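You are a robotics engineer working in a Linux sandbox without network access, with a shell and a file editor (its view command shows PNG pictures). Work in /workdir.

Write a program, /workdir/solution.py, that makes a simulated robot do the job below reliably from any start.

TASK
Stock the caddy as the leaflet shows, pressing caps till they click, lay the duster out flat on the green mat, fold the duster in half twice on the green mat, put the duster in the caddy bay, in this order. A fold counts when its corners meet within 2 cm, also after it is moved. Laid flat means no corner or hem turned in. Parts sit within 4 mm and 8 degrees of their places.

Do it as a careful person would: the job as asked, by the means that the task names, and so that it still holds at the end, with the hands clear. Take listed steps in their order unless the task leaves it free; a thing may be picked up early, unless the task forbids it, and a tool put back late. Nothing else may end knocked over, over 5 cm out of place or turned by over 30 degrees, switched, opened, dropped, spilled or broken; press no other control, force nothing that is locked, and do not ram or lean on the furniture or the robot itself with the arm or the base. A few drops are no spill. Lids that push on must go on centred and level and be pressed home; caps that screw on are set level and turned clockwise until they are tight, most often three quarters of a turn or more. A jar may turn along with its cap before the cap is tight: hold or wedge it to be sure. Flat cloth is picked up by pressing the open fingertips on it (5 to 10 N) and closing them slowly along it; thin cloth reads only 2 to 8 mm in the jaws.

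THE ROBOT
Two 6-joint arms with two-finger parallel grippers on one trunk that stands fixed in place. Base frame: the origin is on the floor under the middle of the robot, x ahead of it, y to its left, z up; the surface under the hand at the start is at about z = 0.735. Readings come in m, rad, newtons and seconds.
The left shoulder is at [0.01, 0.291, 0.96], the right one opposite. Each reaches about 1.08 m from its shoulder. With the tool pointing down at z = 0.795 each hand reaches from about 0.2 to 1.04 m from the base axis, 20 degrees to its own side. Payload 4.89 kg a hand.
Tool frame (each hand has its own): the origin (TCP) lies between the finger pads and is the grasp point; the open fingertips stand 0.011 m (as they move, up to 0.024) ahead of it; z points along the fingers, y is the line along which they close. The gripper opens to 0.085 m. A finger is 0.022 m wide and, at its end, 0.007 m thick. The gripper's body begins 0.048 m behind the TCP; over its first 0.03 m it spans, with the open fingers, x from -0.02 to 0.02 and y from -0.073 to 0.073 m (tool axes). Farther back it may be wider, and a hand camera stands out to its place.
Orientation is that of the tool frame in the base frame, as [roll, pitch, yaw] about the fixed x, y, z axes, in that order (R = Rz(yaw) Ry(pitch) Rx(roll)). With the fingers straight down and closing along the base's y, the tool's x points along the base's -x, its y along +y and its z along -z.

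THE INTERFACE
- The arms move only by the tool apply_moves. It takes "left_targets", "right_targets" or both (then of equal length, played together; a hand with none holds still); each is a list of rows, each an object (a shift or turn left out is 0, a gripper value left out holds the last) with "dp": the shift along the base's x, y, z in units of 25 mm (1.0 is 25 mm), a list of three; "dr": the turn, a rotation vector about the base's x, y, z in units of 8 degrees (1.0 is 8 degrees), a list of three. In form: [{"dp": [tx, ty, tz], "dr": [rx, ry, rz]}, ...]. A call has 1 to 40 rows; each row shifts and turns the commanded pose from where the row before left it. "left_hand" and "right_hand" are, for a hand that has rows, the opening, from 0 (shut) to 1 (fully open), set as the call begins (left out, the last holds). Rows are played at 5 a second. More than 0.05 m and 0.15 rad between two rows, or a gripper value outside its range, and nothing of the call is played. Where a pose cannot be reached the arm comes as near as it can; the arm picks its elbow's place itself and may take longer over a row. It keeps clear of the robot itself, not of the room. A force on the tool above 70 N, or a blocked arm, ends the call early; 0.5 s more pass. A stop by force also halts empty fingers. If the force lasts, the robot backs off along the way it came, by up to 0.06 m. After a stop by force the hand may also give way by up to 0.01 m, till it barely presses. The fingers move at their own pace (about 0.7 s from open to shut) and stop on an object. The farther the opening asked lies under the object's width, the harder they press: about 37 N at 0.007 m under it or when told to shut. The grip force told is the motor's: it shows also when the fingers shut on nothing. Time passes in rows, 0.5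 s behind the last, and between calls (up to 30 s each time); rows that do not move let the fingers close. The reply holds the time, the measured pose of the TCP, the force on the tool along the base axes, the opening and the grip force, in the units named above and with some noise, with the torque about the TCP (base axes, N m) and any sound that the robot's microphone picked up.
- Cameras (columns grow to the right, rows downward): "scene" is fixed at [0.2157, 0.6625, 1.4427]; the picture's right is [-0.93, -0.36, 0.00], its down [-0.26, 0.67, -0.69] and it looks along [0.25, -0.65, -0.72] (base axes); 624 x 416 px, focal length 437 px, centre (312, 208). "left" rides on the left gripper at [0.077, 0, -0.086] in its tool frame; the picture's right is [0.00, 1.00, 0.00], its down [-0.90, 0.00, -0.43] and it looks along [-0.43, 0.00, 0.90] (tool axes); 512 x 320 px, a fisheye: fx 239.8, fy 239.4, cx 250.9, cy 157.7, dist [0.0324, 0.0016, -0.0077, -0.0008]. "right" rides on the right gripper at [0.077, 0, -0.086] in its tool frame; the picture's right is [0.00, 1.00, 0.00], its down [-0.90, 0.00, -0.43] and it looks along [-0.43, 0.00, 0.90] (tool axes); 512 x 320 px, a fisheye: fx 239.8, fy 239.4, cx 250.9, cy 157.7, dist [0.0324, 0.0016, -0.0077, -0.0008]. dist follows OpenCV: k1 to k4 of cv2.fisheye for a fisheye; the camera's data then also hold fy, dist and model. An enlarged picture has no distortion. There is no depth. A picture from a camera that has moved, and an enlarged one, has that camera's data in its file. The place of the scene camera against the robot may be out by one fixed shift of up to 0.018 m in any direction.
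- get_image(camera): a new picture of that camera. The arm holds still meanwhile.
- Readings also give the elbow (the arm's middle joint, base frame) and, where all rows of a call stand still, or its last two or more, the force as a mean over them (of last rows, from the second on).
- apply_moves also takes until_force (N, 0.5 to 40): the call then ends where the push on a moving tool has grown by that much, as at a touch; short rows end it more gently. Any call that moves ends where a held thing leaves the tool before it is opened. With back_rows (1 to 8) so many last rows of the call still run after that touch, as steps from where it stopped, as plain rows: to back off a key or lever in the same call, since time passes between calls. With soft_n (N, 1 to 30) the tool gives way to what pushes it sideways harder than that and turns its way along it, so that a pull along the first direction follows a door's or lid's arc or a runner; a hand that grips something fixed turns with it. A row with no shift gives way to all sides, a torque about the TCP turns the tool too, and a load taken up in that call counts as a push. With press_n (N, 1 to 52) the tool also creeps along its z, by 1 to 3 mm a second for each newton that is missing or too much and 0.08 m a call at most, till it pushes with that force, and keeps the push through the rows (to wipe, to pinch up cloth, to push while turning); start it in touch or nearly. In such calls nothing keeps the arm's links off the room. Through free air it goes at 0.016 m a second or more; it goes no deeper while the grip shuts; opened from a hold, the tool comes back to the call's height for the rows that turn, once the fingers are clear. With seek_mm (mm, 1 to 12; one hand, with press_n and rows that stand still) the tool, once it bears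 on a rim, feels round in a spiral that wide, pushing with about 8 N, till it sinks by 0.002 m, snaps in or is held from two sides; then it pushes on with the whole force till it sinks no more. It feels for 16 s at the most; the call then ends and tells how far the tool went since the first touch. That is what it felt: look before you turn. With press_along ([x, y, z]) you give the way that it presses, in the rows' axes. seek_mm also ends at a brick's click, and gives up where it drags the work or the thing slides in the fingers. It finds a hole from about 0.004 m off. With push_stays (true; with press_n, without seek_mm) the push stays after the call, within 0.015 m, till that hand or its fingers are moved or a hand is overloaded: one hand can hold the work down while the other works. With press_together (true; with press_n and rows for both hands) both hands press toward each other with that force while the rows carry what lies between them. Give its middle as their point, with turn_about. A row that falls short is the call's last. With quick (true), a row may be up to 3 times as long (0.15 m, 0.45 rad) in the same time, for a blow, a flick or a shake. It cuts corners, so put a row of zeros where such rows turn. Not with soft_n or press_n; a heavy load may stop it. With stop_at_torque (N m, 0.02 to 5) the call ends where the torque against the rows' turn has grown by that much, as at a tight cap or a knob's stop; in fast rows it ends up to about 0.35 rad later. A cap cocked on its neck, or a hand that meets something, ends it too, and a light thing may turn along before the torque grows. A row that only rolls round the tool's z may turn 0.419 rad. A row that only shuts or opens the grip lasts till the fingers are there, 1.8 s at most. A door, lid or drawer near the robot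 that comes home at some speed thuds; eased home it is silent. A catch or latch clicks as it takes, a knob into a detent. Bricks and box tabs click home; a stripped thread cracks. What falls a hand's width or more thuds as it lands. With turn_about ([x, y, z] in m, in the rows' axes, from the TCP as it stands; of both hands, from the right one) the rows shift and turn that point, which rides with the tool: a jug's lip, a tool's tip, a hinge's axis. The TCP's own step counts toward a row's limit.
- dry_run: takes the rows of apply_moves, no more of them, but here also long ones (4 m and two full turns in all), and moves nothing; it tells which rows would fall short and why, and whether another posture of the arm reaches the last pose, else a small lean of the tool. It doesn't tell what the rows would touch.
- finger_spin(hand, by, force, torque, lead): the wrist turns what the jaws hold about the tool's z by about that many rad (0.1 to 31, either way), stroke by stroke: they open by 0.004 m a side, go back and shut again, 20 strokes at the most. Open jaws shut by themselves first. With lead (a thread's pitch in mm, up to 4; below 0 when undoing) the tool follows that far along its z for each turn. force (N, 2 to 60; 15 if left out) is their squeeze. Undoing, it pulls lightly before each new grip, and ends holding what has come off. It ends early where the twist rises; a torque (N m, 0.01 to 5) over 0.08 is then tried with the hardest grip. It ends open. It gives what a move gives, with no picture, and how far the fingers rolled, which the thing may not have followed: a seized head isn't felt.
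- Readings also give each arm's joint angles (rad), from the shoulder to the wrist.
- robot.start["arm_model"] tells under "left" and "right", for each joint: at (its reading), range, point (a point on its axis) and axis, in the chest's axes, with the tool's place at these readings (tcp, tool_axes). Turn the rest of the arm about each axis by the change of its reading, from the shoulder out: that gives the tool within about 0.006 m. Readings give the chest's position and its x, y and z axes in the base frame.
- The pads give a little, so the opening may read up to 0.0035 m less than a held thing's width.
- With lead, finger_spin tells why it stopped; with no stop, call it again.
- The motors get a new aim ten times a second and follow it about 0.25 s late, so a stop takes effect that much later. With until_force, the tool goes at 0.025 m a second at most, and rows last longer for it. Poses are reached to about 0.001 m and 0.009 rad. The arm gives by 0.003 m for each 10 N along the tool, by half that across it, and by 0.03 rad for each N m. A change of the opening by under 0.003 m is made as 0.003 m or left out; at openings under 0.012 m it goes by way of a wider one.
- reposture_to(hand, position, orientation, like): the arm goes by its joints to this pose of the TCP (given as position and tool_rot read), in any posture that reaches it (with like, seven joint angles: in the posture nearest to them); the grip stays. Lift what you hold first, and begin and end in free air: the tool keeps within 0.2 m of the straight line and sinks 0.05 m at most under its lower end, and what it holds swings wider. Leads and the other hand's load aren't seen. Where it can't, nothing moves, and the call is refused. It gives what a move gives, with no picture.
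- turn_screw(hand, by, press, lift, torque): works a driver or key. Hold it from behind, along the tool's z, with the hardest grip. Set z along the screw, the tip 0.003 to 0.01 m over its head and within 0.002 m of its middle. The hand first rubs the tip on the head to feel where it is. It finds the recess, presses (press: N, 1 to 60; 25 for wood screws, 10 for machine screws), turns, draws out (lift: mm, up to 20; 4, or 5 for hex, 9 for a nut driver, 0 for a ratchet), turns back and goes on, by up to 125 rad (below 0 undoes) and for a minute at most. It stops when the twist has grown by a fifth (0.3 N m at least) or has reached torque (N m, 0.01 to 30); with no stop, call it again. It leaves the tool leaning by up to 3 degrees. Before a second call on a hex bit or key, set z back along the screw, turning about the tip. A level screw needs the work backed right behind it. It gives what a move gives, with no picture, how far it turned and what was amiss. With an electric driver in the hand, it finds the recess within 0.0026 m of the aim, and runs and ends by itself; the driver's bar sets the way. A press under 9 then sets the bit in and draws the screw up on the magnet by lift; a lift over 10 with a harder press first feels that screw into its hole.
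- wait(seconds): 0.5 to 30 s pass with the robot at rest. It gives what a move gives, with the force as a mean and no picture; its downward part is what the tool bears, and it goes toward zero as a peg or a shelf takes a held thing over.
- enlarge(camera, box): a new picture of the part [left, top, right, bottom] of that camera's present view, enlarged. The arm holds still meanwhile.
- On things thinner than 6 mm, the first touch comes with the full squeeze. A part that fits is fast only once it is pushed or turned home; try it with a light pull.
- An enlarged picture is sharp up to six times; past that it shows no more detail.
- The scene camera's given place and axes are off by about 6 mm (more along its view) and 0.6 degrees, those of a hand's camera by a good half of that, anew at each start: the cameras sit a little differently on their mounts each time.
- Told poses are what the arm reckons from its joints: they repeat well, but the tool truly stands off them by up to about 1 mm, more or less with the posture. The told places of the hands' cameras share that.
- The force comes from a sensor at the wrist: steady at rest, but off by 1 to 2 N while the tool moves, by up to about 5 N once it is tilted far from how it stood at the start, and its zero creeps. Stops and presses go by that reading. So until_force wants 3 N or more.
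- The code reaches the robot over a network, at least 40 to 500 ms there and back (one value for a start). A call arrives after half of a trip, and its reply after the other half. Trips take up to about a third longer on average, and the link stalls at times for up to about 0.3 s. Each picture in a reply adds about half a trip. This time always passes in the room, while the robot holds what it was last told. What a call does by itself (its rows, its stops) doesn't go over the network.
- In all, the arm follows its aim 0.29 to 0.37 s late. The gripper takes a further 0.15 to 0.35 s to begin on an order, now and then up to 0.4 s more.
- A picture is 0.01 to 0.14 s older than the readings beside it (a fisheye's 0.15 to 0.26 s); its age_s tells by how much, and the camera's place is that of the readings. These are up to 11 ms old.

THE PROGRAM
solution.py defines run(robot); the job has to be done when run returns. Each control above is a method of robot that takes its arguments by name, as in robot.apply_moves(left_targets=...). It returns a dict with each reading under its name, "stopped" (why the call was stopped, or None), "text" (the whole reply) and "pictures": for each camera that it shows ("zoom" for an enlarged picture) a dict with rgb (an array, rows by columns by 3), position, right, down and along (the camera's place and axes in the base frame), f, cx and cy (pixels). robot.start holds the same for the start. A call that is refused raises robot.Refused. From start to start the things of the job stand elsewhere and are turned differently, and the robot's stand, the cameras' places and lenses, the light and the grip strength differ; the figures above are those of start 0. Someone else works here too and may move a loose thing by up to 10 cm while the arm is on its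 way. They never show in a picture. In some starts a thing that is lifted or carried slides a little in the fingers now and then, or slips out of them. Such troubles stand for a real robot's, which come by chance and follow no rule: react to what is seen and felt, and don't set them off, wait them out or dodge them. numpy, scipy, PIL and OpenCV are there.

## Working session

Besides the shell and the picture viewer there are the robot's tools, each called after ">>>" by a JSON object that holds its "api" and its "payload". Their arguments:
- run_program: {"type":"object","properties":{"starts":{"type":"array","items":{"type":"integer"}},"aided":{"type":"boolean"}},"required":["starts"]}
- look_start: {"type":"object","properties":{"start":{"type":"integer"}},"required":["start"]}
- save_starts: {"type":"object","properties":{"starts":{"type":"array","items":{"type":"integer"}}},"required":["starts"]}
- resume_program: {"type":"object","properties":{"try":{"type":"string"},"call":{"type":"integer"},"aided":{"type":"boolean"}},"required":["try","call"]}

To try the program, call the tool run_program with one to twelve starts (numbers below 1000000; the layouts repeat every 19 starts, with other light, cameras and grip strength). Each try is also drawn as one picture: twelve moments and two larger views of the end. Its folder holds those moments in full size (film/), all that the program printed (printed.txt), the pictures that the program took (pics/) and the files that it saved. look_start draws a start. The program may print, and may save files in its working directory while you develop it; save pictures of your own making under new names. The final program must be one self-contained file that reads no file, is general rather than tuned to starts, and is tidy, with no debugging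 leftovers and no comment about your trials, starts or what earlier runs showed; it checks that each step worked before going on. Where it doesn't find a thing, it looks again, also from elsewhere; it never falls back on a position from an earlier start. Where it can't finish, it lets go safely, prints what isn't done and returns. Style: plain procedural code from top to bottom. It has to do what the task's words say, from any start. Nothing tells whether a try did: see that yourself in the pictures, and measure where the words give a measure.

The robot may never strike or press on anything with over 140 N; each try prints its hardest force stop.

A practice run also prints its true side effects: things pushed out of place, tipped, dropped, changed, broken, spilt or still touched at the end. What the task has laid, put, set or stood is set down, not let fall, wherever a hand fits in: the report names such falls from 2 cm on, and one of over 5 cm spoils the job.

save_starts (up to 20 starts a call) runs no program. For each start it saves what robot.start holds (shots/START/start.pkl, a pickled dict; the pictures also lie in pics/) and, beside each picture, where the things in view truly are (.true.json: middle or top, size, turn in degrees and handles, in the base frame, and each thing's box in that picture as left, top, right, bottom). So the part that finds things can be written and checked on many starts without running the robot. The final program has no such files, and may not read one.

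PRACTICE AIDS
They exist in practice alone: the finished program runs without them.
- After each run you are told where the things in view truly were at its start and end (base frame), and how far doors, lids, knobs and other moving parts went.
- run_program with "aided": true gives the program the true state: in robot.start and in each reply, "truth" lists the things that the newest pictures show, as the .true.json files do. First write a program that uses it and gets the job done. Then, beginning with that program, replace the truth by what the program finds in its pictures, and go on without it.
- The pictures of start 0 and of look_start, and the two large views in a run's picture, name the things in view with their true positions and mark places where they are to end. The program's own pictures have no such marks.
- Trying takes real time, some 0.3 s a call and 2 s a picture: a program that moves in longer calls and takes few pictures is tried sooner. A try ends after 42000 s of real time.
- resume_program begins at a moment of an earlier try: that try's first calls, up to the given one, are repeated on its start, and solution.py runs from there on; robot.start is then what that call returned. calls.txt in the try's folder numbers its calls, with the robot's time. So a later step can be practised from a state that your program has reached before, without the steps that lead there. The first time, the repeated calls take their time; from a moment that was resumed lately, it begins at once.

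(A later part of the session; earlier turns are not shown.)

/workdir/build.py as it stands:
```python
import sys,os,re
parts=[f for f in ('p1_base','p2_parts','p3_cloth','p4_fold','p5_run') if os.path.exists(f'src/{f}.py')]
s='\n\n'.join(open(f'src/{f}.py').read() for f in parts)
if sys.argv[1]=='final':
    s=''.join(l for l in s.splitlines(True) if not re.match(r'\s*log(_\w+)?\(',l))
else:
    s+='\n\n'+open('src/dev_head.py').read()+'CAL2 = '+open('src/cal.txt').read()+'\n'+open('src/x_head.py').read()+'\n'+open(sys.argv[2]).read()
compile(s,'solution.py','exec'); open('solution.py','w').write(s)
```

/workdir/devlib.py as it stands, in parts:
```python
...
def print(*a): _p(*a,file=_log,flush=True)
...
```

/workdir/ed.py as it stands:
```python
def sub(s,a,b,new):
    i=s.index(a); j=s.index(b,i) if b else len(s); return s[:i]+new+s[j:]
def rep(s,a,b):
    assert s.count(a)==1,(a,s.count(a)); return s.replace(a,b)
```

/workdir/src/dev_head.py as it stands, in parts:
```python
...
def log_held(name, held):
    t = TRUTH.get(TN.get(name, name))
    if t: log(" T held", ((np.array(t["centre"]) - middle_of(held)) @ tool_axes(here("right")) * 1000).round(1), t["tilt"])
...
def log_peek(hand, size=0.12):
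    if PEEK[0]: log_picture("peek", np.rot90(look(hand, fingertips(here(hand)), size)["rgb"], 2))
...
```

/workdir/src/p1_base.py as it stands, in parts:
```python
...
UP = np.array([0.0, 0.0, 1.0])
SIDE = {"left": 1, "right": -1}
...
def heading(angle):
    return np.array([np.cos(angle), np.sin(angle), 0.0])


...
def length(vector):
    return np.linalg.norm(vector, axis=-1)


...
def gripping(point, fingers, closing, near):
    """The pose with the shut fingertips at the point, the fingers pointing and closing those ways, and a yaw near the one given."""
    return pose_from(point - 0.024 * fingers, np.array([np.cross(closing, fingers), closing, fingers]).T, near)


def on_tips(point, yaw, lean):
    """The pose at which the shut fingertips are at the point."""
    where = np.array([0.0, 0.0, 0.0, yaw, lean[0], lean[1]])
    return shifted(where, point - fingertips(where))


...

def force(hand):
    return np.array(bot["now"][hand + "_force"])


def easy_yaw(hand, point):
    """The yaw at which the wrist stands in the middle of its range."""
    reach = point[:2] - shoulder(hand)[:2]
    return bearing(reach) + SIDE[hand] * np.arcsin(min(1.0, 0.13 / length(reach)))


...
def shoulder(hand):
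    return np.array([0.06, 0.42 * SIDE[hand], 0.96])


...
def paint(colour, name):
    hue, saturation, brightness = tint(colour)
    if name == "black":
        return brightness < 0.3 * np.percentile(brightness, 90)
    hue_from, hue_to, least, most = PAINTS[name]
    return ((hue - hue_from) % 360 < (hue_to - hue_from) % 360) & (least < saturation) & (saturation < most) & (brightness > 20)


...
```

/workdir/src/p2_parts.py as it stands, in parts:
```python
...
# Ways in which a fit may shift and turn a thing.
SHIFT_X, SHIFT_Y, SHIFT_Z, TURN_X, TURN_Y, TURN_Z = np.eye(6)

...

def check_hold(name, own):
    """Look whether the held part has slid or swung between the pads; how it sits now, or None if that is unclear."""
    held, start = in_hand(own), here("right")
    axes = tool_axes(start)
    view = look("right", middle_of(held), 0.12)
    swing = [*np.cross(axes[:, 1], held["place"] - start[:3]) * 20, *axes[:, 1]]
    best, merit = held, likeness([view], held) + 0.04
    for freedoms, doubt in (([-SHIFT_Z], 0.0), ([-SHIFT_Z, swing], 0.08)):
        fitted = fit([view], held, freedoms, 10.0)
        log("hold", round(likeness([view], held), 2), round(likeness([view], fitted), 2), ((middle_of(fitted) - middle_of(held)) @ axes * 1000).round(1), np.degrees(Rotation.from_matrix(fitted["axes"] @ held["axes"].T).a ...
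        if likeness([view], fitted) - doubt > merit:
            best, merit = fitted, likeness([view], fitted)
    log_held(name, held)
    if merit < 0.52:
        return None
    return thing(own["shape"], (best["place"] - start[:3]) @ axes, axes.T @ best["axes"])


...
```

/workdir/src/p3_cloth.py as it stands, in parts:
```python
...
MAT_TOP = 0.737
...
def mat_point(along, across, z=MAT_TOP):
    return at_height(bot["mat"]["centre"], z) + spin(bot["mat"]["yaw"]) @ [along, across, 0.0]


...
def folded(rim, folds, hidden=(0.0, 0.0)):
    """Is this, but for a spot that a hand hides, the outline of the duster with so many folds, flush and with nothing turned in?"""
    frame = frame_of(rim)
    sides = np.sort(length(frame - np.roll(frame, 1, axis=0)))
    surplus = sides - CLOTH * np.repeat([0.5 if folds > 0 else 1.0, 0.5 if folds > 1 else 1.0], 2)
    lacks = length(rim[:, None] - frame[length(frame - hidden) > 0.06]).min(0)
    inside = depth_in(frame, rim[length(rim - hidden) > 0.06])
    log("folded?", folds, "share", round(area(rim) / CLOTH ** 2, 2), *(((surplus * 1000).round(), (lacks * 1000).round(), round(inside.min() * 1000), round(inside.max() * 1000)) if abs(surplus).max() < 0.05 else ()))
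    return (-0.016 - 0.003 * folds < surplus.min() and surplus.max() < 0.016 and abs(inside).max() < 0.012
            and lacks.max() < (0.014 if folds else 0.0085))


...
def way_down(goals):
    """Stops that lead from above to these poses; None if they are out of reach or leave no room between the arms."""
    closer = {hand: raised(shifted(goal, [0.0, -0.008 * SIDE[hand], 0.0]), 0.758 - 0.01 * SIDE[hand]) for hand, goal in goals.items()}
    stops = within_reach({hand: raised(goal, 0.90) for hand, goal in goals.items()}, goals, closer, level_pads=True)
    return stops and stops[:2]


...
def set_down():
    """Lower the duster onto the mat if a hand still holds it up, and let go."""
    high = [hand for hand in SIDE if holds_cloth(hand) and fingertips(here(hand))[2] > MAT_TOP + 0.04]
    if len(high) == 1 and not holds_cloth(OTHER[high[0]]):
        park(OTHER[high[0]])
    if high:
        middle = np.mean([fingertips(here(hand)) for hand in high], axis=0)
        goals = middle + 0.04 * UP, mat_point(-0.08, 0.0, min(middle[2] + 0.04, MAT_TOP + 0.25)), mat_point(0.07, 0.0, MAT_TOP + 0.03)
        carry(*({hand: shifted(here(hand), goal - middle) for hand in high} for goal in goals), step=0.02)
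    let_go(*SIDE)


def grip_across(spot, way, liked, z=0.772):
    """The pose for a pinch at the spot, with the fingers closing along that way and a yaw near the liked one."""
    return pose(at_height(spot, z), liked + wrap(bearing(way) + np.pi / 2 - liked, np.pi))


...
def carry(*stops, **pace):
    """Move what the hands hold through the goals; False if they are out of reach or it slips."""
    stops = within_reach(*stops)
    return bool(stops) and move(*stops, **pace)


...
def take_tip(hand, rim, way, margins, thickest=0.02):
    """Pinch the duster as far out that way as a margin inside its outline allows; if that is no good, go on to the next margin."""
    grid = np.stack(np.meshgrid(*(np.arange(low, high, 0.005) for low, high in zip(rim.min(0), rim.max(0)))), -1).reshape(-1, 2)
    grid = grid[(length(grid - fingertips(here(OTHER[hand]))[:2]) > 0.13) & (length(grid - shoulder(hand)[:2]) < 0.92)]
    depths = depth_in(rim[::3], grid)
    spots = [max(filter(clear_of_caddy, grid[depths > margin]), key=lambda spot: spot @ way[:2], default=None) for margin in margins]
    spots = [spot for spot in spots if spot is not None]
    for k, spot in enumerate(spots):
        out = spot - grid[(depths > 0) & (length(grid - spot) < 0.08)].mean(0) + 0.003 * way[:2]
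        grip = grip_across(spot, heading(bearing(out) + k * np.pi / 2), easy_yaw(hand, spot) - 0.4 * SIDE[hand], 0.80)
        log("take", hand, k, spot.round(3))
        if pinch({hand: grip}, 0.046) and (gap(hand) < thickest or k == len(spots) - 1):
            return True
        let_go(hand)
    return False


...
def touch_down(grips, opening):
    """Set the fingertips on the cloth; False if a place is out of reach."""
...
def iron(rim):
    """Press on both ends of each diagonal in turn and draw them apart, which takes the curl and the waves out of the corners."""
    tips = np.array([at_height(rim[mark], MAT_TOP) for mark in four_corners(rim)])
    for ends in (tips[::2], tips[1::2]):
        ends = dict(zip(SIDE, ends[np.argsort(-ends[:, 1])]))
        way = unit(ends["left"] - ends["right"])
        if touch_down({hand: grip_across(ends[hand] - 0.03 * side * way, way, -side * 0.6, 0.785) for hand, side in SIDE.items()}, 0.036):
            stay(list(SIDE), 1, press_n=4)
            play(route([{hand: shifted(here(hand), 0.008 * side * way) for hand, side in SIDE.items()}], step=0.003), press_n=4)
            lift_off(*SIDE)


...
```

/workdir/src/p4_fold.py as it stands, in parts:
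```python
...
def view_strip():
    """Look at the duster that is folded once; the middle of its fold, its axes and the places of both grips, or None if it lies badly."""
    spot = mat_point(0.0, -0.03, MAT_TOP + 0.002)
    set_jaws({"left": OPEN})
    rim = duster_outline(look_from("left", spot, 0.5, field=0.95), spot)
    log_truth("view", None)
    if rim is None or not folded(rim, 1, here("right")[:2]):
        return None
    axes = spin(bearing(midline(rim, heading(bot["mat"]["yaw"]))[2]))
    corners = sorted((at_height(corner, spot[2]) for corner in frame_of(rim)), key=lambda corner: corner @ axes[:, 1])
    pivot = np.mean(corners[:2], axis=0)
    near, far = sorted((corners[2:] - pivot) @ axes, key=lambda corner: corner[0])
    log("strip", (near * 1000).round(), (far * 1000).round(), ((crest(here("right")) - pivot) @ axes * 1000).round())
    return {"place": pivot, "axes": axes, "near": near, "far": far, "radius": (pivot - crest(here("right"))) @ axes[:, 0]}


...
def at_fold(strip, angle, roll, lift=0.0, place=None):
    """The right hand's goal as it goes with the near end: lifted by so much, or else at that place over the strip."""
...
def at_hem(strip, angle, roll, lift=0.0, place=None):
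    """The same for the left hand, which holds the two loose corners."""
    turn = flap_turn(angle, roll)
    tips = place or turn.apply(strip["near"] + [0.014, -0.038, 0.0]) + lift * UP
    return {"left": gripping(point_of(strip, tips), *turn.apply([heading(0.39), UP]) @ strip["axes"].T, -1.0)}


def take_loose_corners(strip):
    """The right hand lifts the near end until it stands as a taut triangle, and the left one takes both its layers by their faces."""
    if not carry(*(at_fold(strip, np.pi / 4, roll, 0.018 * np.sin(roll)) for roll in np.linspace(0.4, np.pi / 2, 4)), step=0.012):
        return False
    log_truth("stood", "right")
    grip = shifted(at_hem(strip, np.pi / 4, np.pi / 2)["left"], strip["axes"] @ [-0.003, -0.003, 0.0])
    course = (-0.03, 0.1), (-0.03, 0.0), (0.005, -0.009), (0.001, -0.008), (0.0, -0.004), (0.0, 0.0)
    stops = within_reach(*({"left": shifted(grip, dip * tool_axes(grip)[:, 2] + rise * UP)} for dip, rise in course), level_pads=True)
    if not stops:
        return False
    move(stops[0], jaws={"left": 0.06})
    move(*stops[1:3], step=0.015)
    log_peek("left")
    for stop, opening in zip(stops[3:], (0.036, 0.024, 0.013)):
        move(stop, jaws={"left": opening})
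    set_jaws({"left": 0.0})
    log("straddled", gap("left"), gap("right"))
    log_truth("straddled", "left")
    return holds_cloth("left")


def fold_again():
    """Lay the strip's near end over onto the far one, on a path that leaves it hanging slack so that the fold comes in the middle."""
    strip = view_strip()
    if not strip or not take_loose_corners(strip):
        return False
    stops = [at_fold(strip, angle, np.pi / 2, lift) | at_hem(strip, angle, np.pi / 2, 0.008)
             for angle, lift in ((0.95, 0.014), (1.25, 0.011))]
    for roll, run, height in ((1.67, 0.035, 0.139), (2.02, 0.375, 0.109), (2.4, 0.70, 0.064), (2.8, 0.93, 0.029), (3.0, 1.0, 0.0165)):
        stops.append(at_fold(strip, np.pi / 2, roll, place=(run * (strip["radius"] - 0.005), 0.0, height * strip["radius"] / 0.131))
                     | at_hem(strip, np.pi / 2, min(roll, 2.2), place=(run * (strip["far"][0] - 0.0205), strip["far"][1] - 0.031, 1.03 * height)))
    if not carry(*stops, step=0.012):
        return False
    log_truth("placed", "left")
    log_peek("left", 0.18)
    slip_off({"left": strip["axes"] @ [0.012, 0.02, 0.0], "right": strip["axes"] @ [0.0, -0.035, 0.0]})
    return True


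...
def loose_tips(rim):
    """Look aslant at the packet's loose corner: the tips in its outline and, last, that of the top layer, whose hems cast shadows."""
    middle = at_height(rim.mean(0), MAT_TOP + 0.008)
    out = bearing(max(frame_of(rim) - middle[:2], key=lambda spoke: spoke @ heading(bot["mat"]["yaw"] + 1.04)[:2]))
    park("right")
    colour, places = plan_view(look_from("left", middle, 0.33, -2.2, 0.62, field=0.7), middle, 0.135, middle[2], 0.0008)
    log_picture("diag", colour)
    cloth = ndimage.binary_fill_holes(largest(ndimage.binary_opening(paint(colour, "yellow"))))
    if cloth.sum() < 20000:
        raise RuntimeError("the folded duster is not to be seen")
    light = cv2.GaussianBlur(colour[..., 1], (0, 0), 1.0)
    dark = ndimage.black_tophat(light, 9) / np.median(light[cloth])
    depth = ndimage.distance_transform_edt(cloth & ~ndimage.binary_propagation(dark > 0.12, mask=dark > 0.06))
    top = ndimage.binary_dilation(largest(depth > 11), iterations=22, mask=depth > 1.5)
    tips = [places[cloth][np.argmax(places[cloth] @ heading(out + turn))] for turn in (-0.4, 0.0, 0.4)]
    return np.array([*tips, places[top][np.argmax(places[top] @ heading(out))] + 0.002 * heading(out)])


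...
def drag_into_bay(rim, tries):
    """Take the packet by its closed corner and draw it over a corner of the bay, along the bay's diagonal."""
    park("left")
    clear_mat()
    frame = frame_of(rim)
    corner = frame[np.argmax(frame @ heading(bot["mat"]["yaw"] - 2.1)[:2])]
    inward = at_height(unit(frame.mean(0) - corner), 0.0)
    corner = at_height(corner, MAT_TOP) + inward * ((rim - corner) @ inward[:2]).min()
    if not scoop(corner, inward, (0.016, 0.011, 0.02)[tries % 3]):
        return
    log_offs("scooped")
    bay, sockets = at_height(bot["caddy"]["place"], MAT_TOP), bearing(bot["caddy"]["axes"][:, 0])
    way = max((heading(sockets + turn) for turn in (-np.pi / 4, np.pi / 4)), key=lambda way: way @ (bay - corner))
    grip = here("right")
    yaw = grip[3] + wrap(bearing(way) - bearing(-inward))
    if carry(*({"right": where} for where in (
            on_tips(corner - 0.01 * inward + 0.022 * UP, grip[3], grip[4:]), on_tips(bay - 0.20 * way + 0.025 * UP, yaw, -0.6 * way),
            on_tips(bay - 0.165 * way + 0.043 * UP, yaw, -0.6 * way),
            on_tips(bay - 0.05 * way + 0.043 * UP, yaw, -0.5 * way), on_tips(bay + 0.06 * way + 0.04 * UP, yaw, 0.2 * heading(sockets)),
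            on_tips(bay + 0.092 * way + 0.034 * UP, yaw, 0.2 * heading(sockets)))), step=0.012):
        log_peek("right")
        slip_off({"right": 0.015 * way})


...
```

```bash
cd /workdir && sed -n '288,386p' src/p2_parts.py | grep -v '^\s*log'
```

```text
        found += [(likeness(views, item) - 0.15, other, item) for other, item in propped]
    merit, other, item = max(found, key=lambda entry: entry[0], default=(0.0, None, None))
    return (item, views[1]) if other == name and merit > 0.5 else None


def find(name, guess=None):
    """Find a loose part: at the guess, then in the pictures at hand, then in new ones from all round."""
    found = guess is not None and inspect(name, guess)
    if found:
        return found
    lookouts = [(0.55, -0.30, 0.3), (0.38, -0.16, 1.2), (0.72, -0.16, 0.6), (0.72, -0.46, 0.0), (0.38, -0.46, -0.9),
                (0.55, -0.30, -1.2), (0.52, 0.05, 0.9), (0.35, -0.30, 2.0), (0.78, -0.30, 0.3), (0.55, -0.62, -0.5),
                (0.52, 0.25, 1.0), (0.55, -0.10, 2.0)]
    views, tried = list(bot["survey"]), []
    for lookout in [None, *lookouts]:
        if lookout:
            views = [look_from("right", np.array([*lookout[:2], 0.76]), 0.50, lookout[2], 0.55, field=0.85)]
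            bot["survey"] = bot["survey"][-5:] + views
        seen = [(item["likeness"] * (0.55 if lies(item) and name != "brush cap" else 1.0), middle_of(item))
                for view in views for item in sightings([view], name)]
        for merit, spot in sorted(seen, key=lambda entry: -entry[0]):
            taken = tried + [socket_point(other, 0.04) for other in bot["stocked"]]
            if merit < 0.35 or any(length((spot - other)[:2]) < 0.025 for other in taken):
                continue
            tried.append(spot)
            found = spot[0] > 0.15 and length(spot[:2] - [0.06, -0.42]) < 0.92 and inspect(name, spot)
            if found:
                return found
    raise RuntimeError(f"the {name} is not to be found")


def clutter(view, centre, item=None):
    """Blurred plans of what stands round the centre, leaving out the given part, and of the duster."""
    colour, places = plan_view(view, centre, 0.42, TABLE + 0.01, 0.003)
    _, saturation, brightness = tint(colour)
    level = np.log(brightness + 10)
    edges = ndimage.maximum_filter(level, 3) - ndimage.minimum_filter(level, 3) > 0.25
    mat = ndimage.binary_dilation(paint(colour, "mat"), iterations=2)
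    seen = ndimage.binary_erosion(brightness > 0, iterations=3)
    busy = (edges | (saturation > 0.45) | paint(colour, "blue") | paint(colour, "black")) & ~mat & seen
    if item:
        whole = dict(item, shape=[("any", points) for _, points in item["shape"]])
        busy &= beyond(view, whole, "any", project(view, places).reshape(-1, 2)).reshape(busy.shape) > 7
    return ndimage.gaussian_filter(busy + 0.2 * ~seen, 2.5), ndimage.gaussian_filter(1.0 * paint(colour, "yellow"), 1.0), places[0, 0]


# The gripper's knuckles, body and camera, in the tool's axes.
HAND = np.vstack([block((-20, 0, 20), range(-70, 71, 14), (-48, -70)), block(range(40, 101, 15), (-22, 0, 22), (-66, -95)),
                  block(range(-40, 41, 20), range(-40, 41, 20), range(-95, -230, -25))])


def forearm(where):
    """Points along the underside of the right wrist and forearm, which hang low when the fingers lean outward."""
    wrist = where[:3] - 0.242 * tool_axes(where)[:, 2]
    outward = heading(easy_yaw("right", wrist))
    aside = np.cross(outward, UP)
    joint = wrist + 0.1 * unit(np.cross(tool_axes(where)[:, 2], aside))
    return joint + block((-30, 20), range(0, 161, 40), [-55]) @ np.array([outward, aside, UP])


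def cloth_between(plan, where, opening):
    _, cloth, corner = plan
    between = where[:3] + np.outer(np.linspace(-opening, opening, 31) / 2, tool_axes(where)[:, 1])
    return ndimage.map_coordinates(cloth, ((corner - between)[:, :2] / 0.003).T, order=1).sum()


def crowding(plan, where, opening):
    """How much of the clutter lies under the low parts of the right arm at that pose, and how much cloth between its pads."""
    busy, _, corner = plan
    reach = opening * 500
    fingers = block((-11, 0, 11), (-reach - 10, -reach, reach, reach + 10), (20, 0, -20))
    points = np.vstack([where[:3] + np.vstack([fingers, HAND]) @ tool_axes(where).T, forearm(where)])
    lowness = np.clip((TABLE + 0.13 - points[:, 2]) / 0.1, 0, 1) ** 2 + 0.1 * (points[:, 2] < TABLE + 0.125)
    under = ndimage.map_coordinates(busy, ((corner - points)[:, :2] / 0.003).T, order=1, cval=0.2)
    return lowness @ under + 3 * cloth_between(plan, where, opening)


# ---------------------------------------------------------------- stocking the caddy

def grip_on(name, item, yaw, lean):
    if lies(item):
        return pose(point_of(item, PARTS[name]["waist"] * UP) + 0.015 * UP, yaw, lean)
    return pose(point_of(item, PARTS[name]["grip"] * UP), yaw, lean)


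def way_to_grip(name, item, plan, opening):
    """The least crowded yaw that is in reach, with a lean where the upright hand does not get there."""
    easy = easy_yaw("right", item["place"])
    turns = np.arange(-2.2, 2.21, 0.2)
    if lies(item):
        turns = [turn for turn in wrap(bearing(item["axes"][:, 2]) - easy + np.array([0.0, np.pi])) if abs(turn) < 2.7]
    outward = unit(at_height(item["place"] - [0.06, -0.42, 0.0], 0.0)) * (1 if length(item["place"][:2]) > 0.6 else -1)
    for slant in (0.0, 0.25, 0.45):
        ways = [(easy + turn, slant * np.sign(heading(easy + turn) @ outward)) for turn in turns
                if lies(item) or not slant or abs(heading(easy + turn) @ outward) > 0.7]
        ways.sort(key=lambda way: crowding(plan, grip_on(name, item, *way), opening) + 0.05 * abs(way[0] - easy))
        for way in ways[:6]:
```

```bash
cd /workdir && cp solution.py /tmp/before.py && python3 - <<'P'
from ed import *
s=open('src/p1_base.py').read()
s=rep(s,'"""The pose with the shut fingertips at the point, the fingers pointing and closing those ways, and a yaw near the one given."""','"""The pose with the shut fingertips at the point, the fingers pointing and closing those ways, near that yaw."""')
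f=s[s.index("def force("):s.index("def easy_yaw(")]; s=s.replace(f,'')
open('src/p1_base.py','w').write(s); open('src/dev_head.py','a').write(f)
s=open('src/p2_parts.py').read()
s=rep(s,"SHIFT_X, SHIFT_Y, SHIFT_Z, TURN_X, TURN_Y, TURN_Z = np.eye(6)","SHIFT_X, SHIFT_Y, SHIFT_Z, TURN_Z = np.eye(6)[[0, 1, 2, 5]]")
s=s.replace("check_hold(name, own)","check_hold(own)"); s=rep(s,"    log_held(name, held)\n","")
s=rep(s,'''    return ndimage.gaussian_filter(busy + 0.2 * ~seen, 2.5), ndimage.gaussian_filter(1.0 * paint(colour, "yellow"), 1.0), places[0, 0]''','''    cloth = 1.0 * paint(colour, "yellow")
    return ndimage.gaussian_filter(busy + 0.2 * ~seen, 2.5), ndimage.gaussian_filter(cloth, 1.0), places[0, 0]''')
s=rep(s,"length(spot[:2] - [0.06, -0.42]) < 0.92",'length((spot - shoulder("right"))[:2]) < 0.92')
s=rep(s,'item["place"] - [0.06, -0.42, 0.0], 0.0','item["place"] - shoulder("right"), 0.0')
open('src/p2_parts.py','w').write(s)
s=open('src/p3_cloth.py').read()
s=rep(s,'"""Is this, but for a spot that a hand hides, the outline of the duster with so many folds, flush and with nothing turned in?"""','"""But for a spot that a hand hides, is this the duster with so many folds, flush and with nothing turned in?"""')
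s=rep(s,'''0.758 - 0.01 * SIDE[hand]) for hand, goal in goals.items()}''','''0.758 - 0.01 * SIDE[hand])
              for hand, goal in goals.items()}''')
s=rep(s,'''goals = middle + 0.04 * UP, mat_point(-0.08, 0.0, min(middle[2] + 0.04, MAT_TOP + 0.25)), mat_point(0.07, 0.0, MAT_TOP + 0.03)''','''goals = (middle + 0.04 * UP, mat_point(-0.08, 0.0, min(middle[2] + 0.04, MAT_TOP + 0.25)),
                 mat_point(0.07, 0.0, MAT_TOP + 0.03))''')
s=rep(s,'"""Pinch the duster as far out that way as a margin inside its outline allows; if that is no good, go on to the next margin."""','"""Pinch the duster as far out that way as a margin inside its outline allows; if that fails, try the next margin."""')
s=rep(s,'''key=lambda spot: spot @ way[:2], default=None) for margin in margins]''','''key=lambda spot: spot @ way[:2], default=None)
             for margin in margins]''')
s=rep(s,'''        if touch_down({hand: grip_across(ends[hand] - 0.03 * side * way, way, -side * 0.6, 0.785) for hand, side in SIDE.items()}, 0.036):''','''        grips = {hand: grip_across(ends[hand] - 0.03 * side * way, way, -side * 0.6, 0.785) for hand, side in SIDE.items()}
        if touch_down(grips, 0.036):''')
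open('src/p3_cloth.py','w').write(s)
s=open('src/p4_fold.py').read()
s=rep(s,'"""Look at the duster that is folded once; the middle of its fold, its axes and the places of both grips, or None if it lies badly."""','"""Look at the duster folded once: the middle of its fold, its axes and its loose corners; None if it lies badly."""')
s=rep(s,'"""The right hand lifts the near end until it stands as a taut triangle, and the left one takes both its layers by their faces."""','"""The right hand stands the near end up as a taut triangle, and the left one takes both its layers by their faces."""')
s=rep(s,'''for dip, rise in course), level_pads=True)''','''for dip, rise in course),
                         level_pads=True)''')
s=rep(s,'"""Lay the strip\'s near end over onto the far one, on a path that leaves it hanging slack so that the fold comes in the middle."""','"""Lay the strip\'s near end over onto the far one, hanging slack on the way so that the fold comes in the middle."""')
s=sub(s,"    for roll, run, height in ((1.67","    if not carry(*stops, step=0.012):",'''    for roll, run, height in ((1.67, 0.035, 0.139), (2.02, 0.375, 0.109), (2.4, 0.70, 0.064), (2.8, 0.93, 0.029),
                              (3.0, 1.0, 0.0165)):
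        fold = run * (strip["radius"] - 0.005), 0.0, height * strip["radius"] / 0.131
        hem = run * (strip["far"][0] - 0.0205), strip["far"][1] - 0.031, 1.03 * height
        stops.append(at_fold(strip, np.pi / 2, roll, place=fold) | at_hem(strip, np.pi / 2, min(roll, 2.2), place=hem))
''')
s=rep(s,'"""Look aslant at the packet\'s loose corner: the tips in its outline and, last, that of the top layer, whose hems cast shadows."""','"""Look aslant at the packet\'s loose corner: the tips in its outline, and that of the top layer by its hems\' shadows."""')
s=sub(s,'''    if carry(*({"right": where} for where in (''','''        log_peek("right")''','''    course = ((-0.20, 0.025, -0.6 * way), (-0.165, 0.043, -0.6 * way), (-0.05, 0.043, -0.5 * way),
              (0.06, 0.04, 0.2 * heading(sockets)), (0.092, 0.034, 0.2 * heading(sockets)))
    if carry({"right": on_tips(corner - 0.01 * inward + 0.022 * UP, grip[3], grip[4:])},
             *({"right": on_tips(bay + run * way + height * UP, yaw, lean)} for run, height, lean in course), step=0.012):
''')
open('src/p4_fold.py','w').write(s)
P
python3 build.py final && awk 'length>125{print NR": "$0}' solution.py; python3 - <<'P'
import ast,difflib
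def norm(p):
    t=ast.parse(open(p).read())
    for f in ast.walk(t):
        if isinstance(f,ast.FunctionDef) and ast.get_docstring(f): f.body=f.body[1:]
    return ast.unparse(t).splitlines()
print('\n'.join(l[:420] for l in difflib.unified_diff(norm('/tmp/before.py'),norm('/workdir/solution.py'),n=0,lineterm='') if 'bay' in l))
P
```

```text
353:     return ((hue - hue_from) % 360 < (hue_to - hue_from) % 360) & (least < saturation) & (saturation < most) & (brightness > 20)
552:         upright, *fallen = [centred_on(view, item, main, pixels.mean(0)) for item in [thing(shape, foot, np.eye(3)), *guesses]]
588:     """From several looks at the caddy, find where it stands, the camera's colour cast and how the camera sits on the hand."""
720:     """How much of the clutter lies under the low parts of the right arm at that pose, and how much cloth between its pads."""
1170:     starts, ends = (np.array([side[k * len(side) // 6:(k + 2) * len(side) // 6 + 1].mean(0) for side in sides]) for k in (1, 3))
1229:     """Press the open fingertips on the cloth at these poses, close them along it by steps, and shut them clear of the table."""
1301:     return (holds_cloth("left") and holds_cloth("right") and carry(pair_poses(-0.22, 0.30, span, hanging), step=0.025, ease=1.0)
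1356:     grid = np.stack(np.meshgrid(*(np.arange(low, high, 0.005) for low, high in zip(rim.min(0), rim.max(0)))), -1).reshape(-1, 2)
1372:     """Open the duster hand over hand: the newest grip stays, the other hand takes the tip that trails, and both lay it out."""
1457:     """Press on both ends of each diagonal in turn and draw them apart, which takes the curl and the waves out of the corners."""
1465:             play(route([{hand: shifted(here(hand), 0.008 * side * way) for hand, side in SIDE.items()}], step=0.003), press_n=4)
1470:     """Where the duster lies square but for its corners, smooth those; False if it doesn't, or if that has stopped helping."""
1535:         return {hand: carried(grips[hand], middle, mat_point(0.0, across, MAT_TOP + height), turn.as_rotvec()) for hand in SIDE}
1582:     return {"right": gripping(point_of(strip, tips), *[fingers, unit(np.cross(spoke, fingers))] @ strip["axes"].T, np.pi / 2)}
1594:     if not carry(*(at_fold(strip, np.pi / 4, roll, 0.018 * np.sin(roll)) for roll in np.linspace(0.4, np.pi / 2, 4)), step=0.012):
1652:     """Take all layers by their edge with the right hand: one pad pushes against it and lifts it, and the other closes on it."""
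1750:     """Take the caddy by a side wall, if it can be the one that goes ahead, lift it a little and set it down as the goal stands."""
1759:         stops = [{"right": carried(grip, start, start + min(1.0, 1.5 * share) * (end - start) + 0.021 * UP, share * turn * UP)}
-    if carry(*({'right': where} for where in (on_tips(corner - 0.01 * inward + 0.022 * UP, grip[3], grip[4:]), on_tips(bay - 0.2 * way + 0.025 * UP, yaw, -0.6 * way), on_tips(bay - 0.165 * way + 0.043 * UP, yaw, -0.6 * way), on_tips(bay - 0.05 * way + 0.043 * UP, yaw, -0.5 * way), on_tips(bay + 0.06 * way + 0.04 * UP, yaw, 0.2 * heading(sockets)), on_tips(bay + 0.092 * way + 0.034 * UP, yaw, 0.2 * heading(sockets)))
+    if carry({'right': on_tips(corner - 0.01 * inward + 0.022 * UP, grip[3], grip[4:])}, *({'right': on_tips(bay + run * way + height * UP, yaw, lean)} for run, height, lean in course), step=0.012):
```

```bash
cd /workdir && cp solution.py old/final_094.py && grep -c "log" solution.py; grep -n "log" solution.py
```

```text
2
440:            view[name] = cv2.morphologyEx(view[name].astype(np.uint8), cv2.MORPH_CLOSE, brush) > 0
687:    level = np.log(brightness + 10)
```

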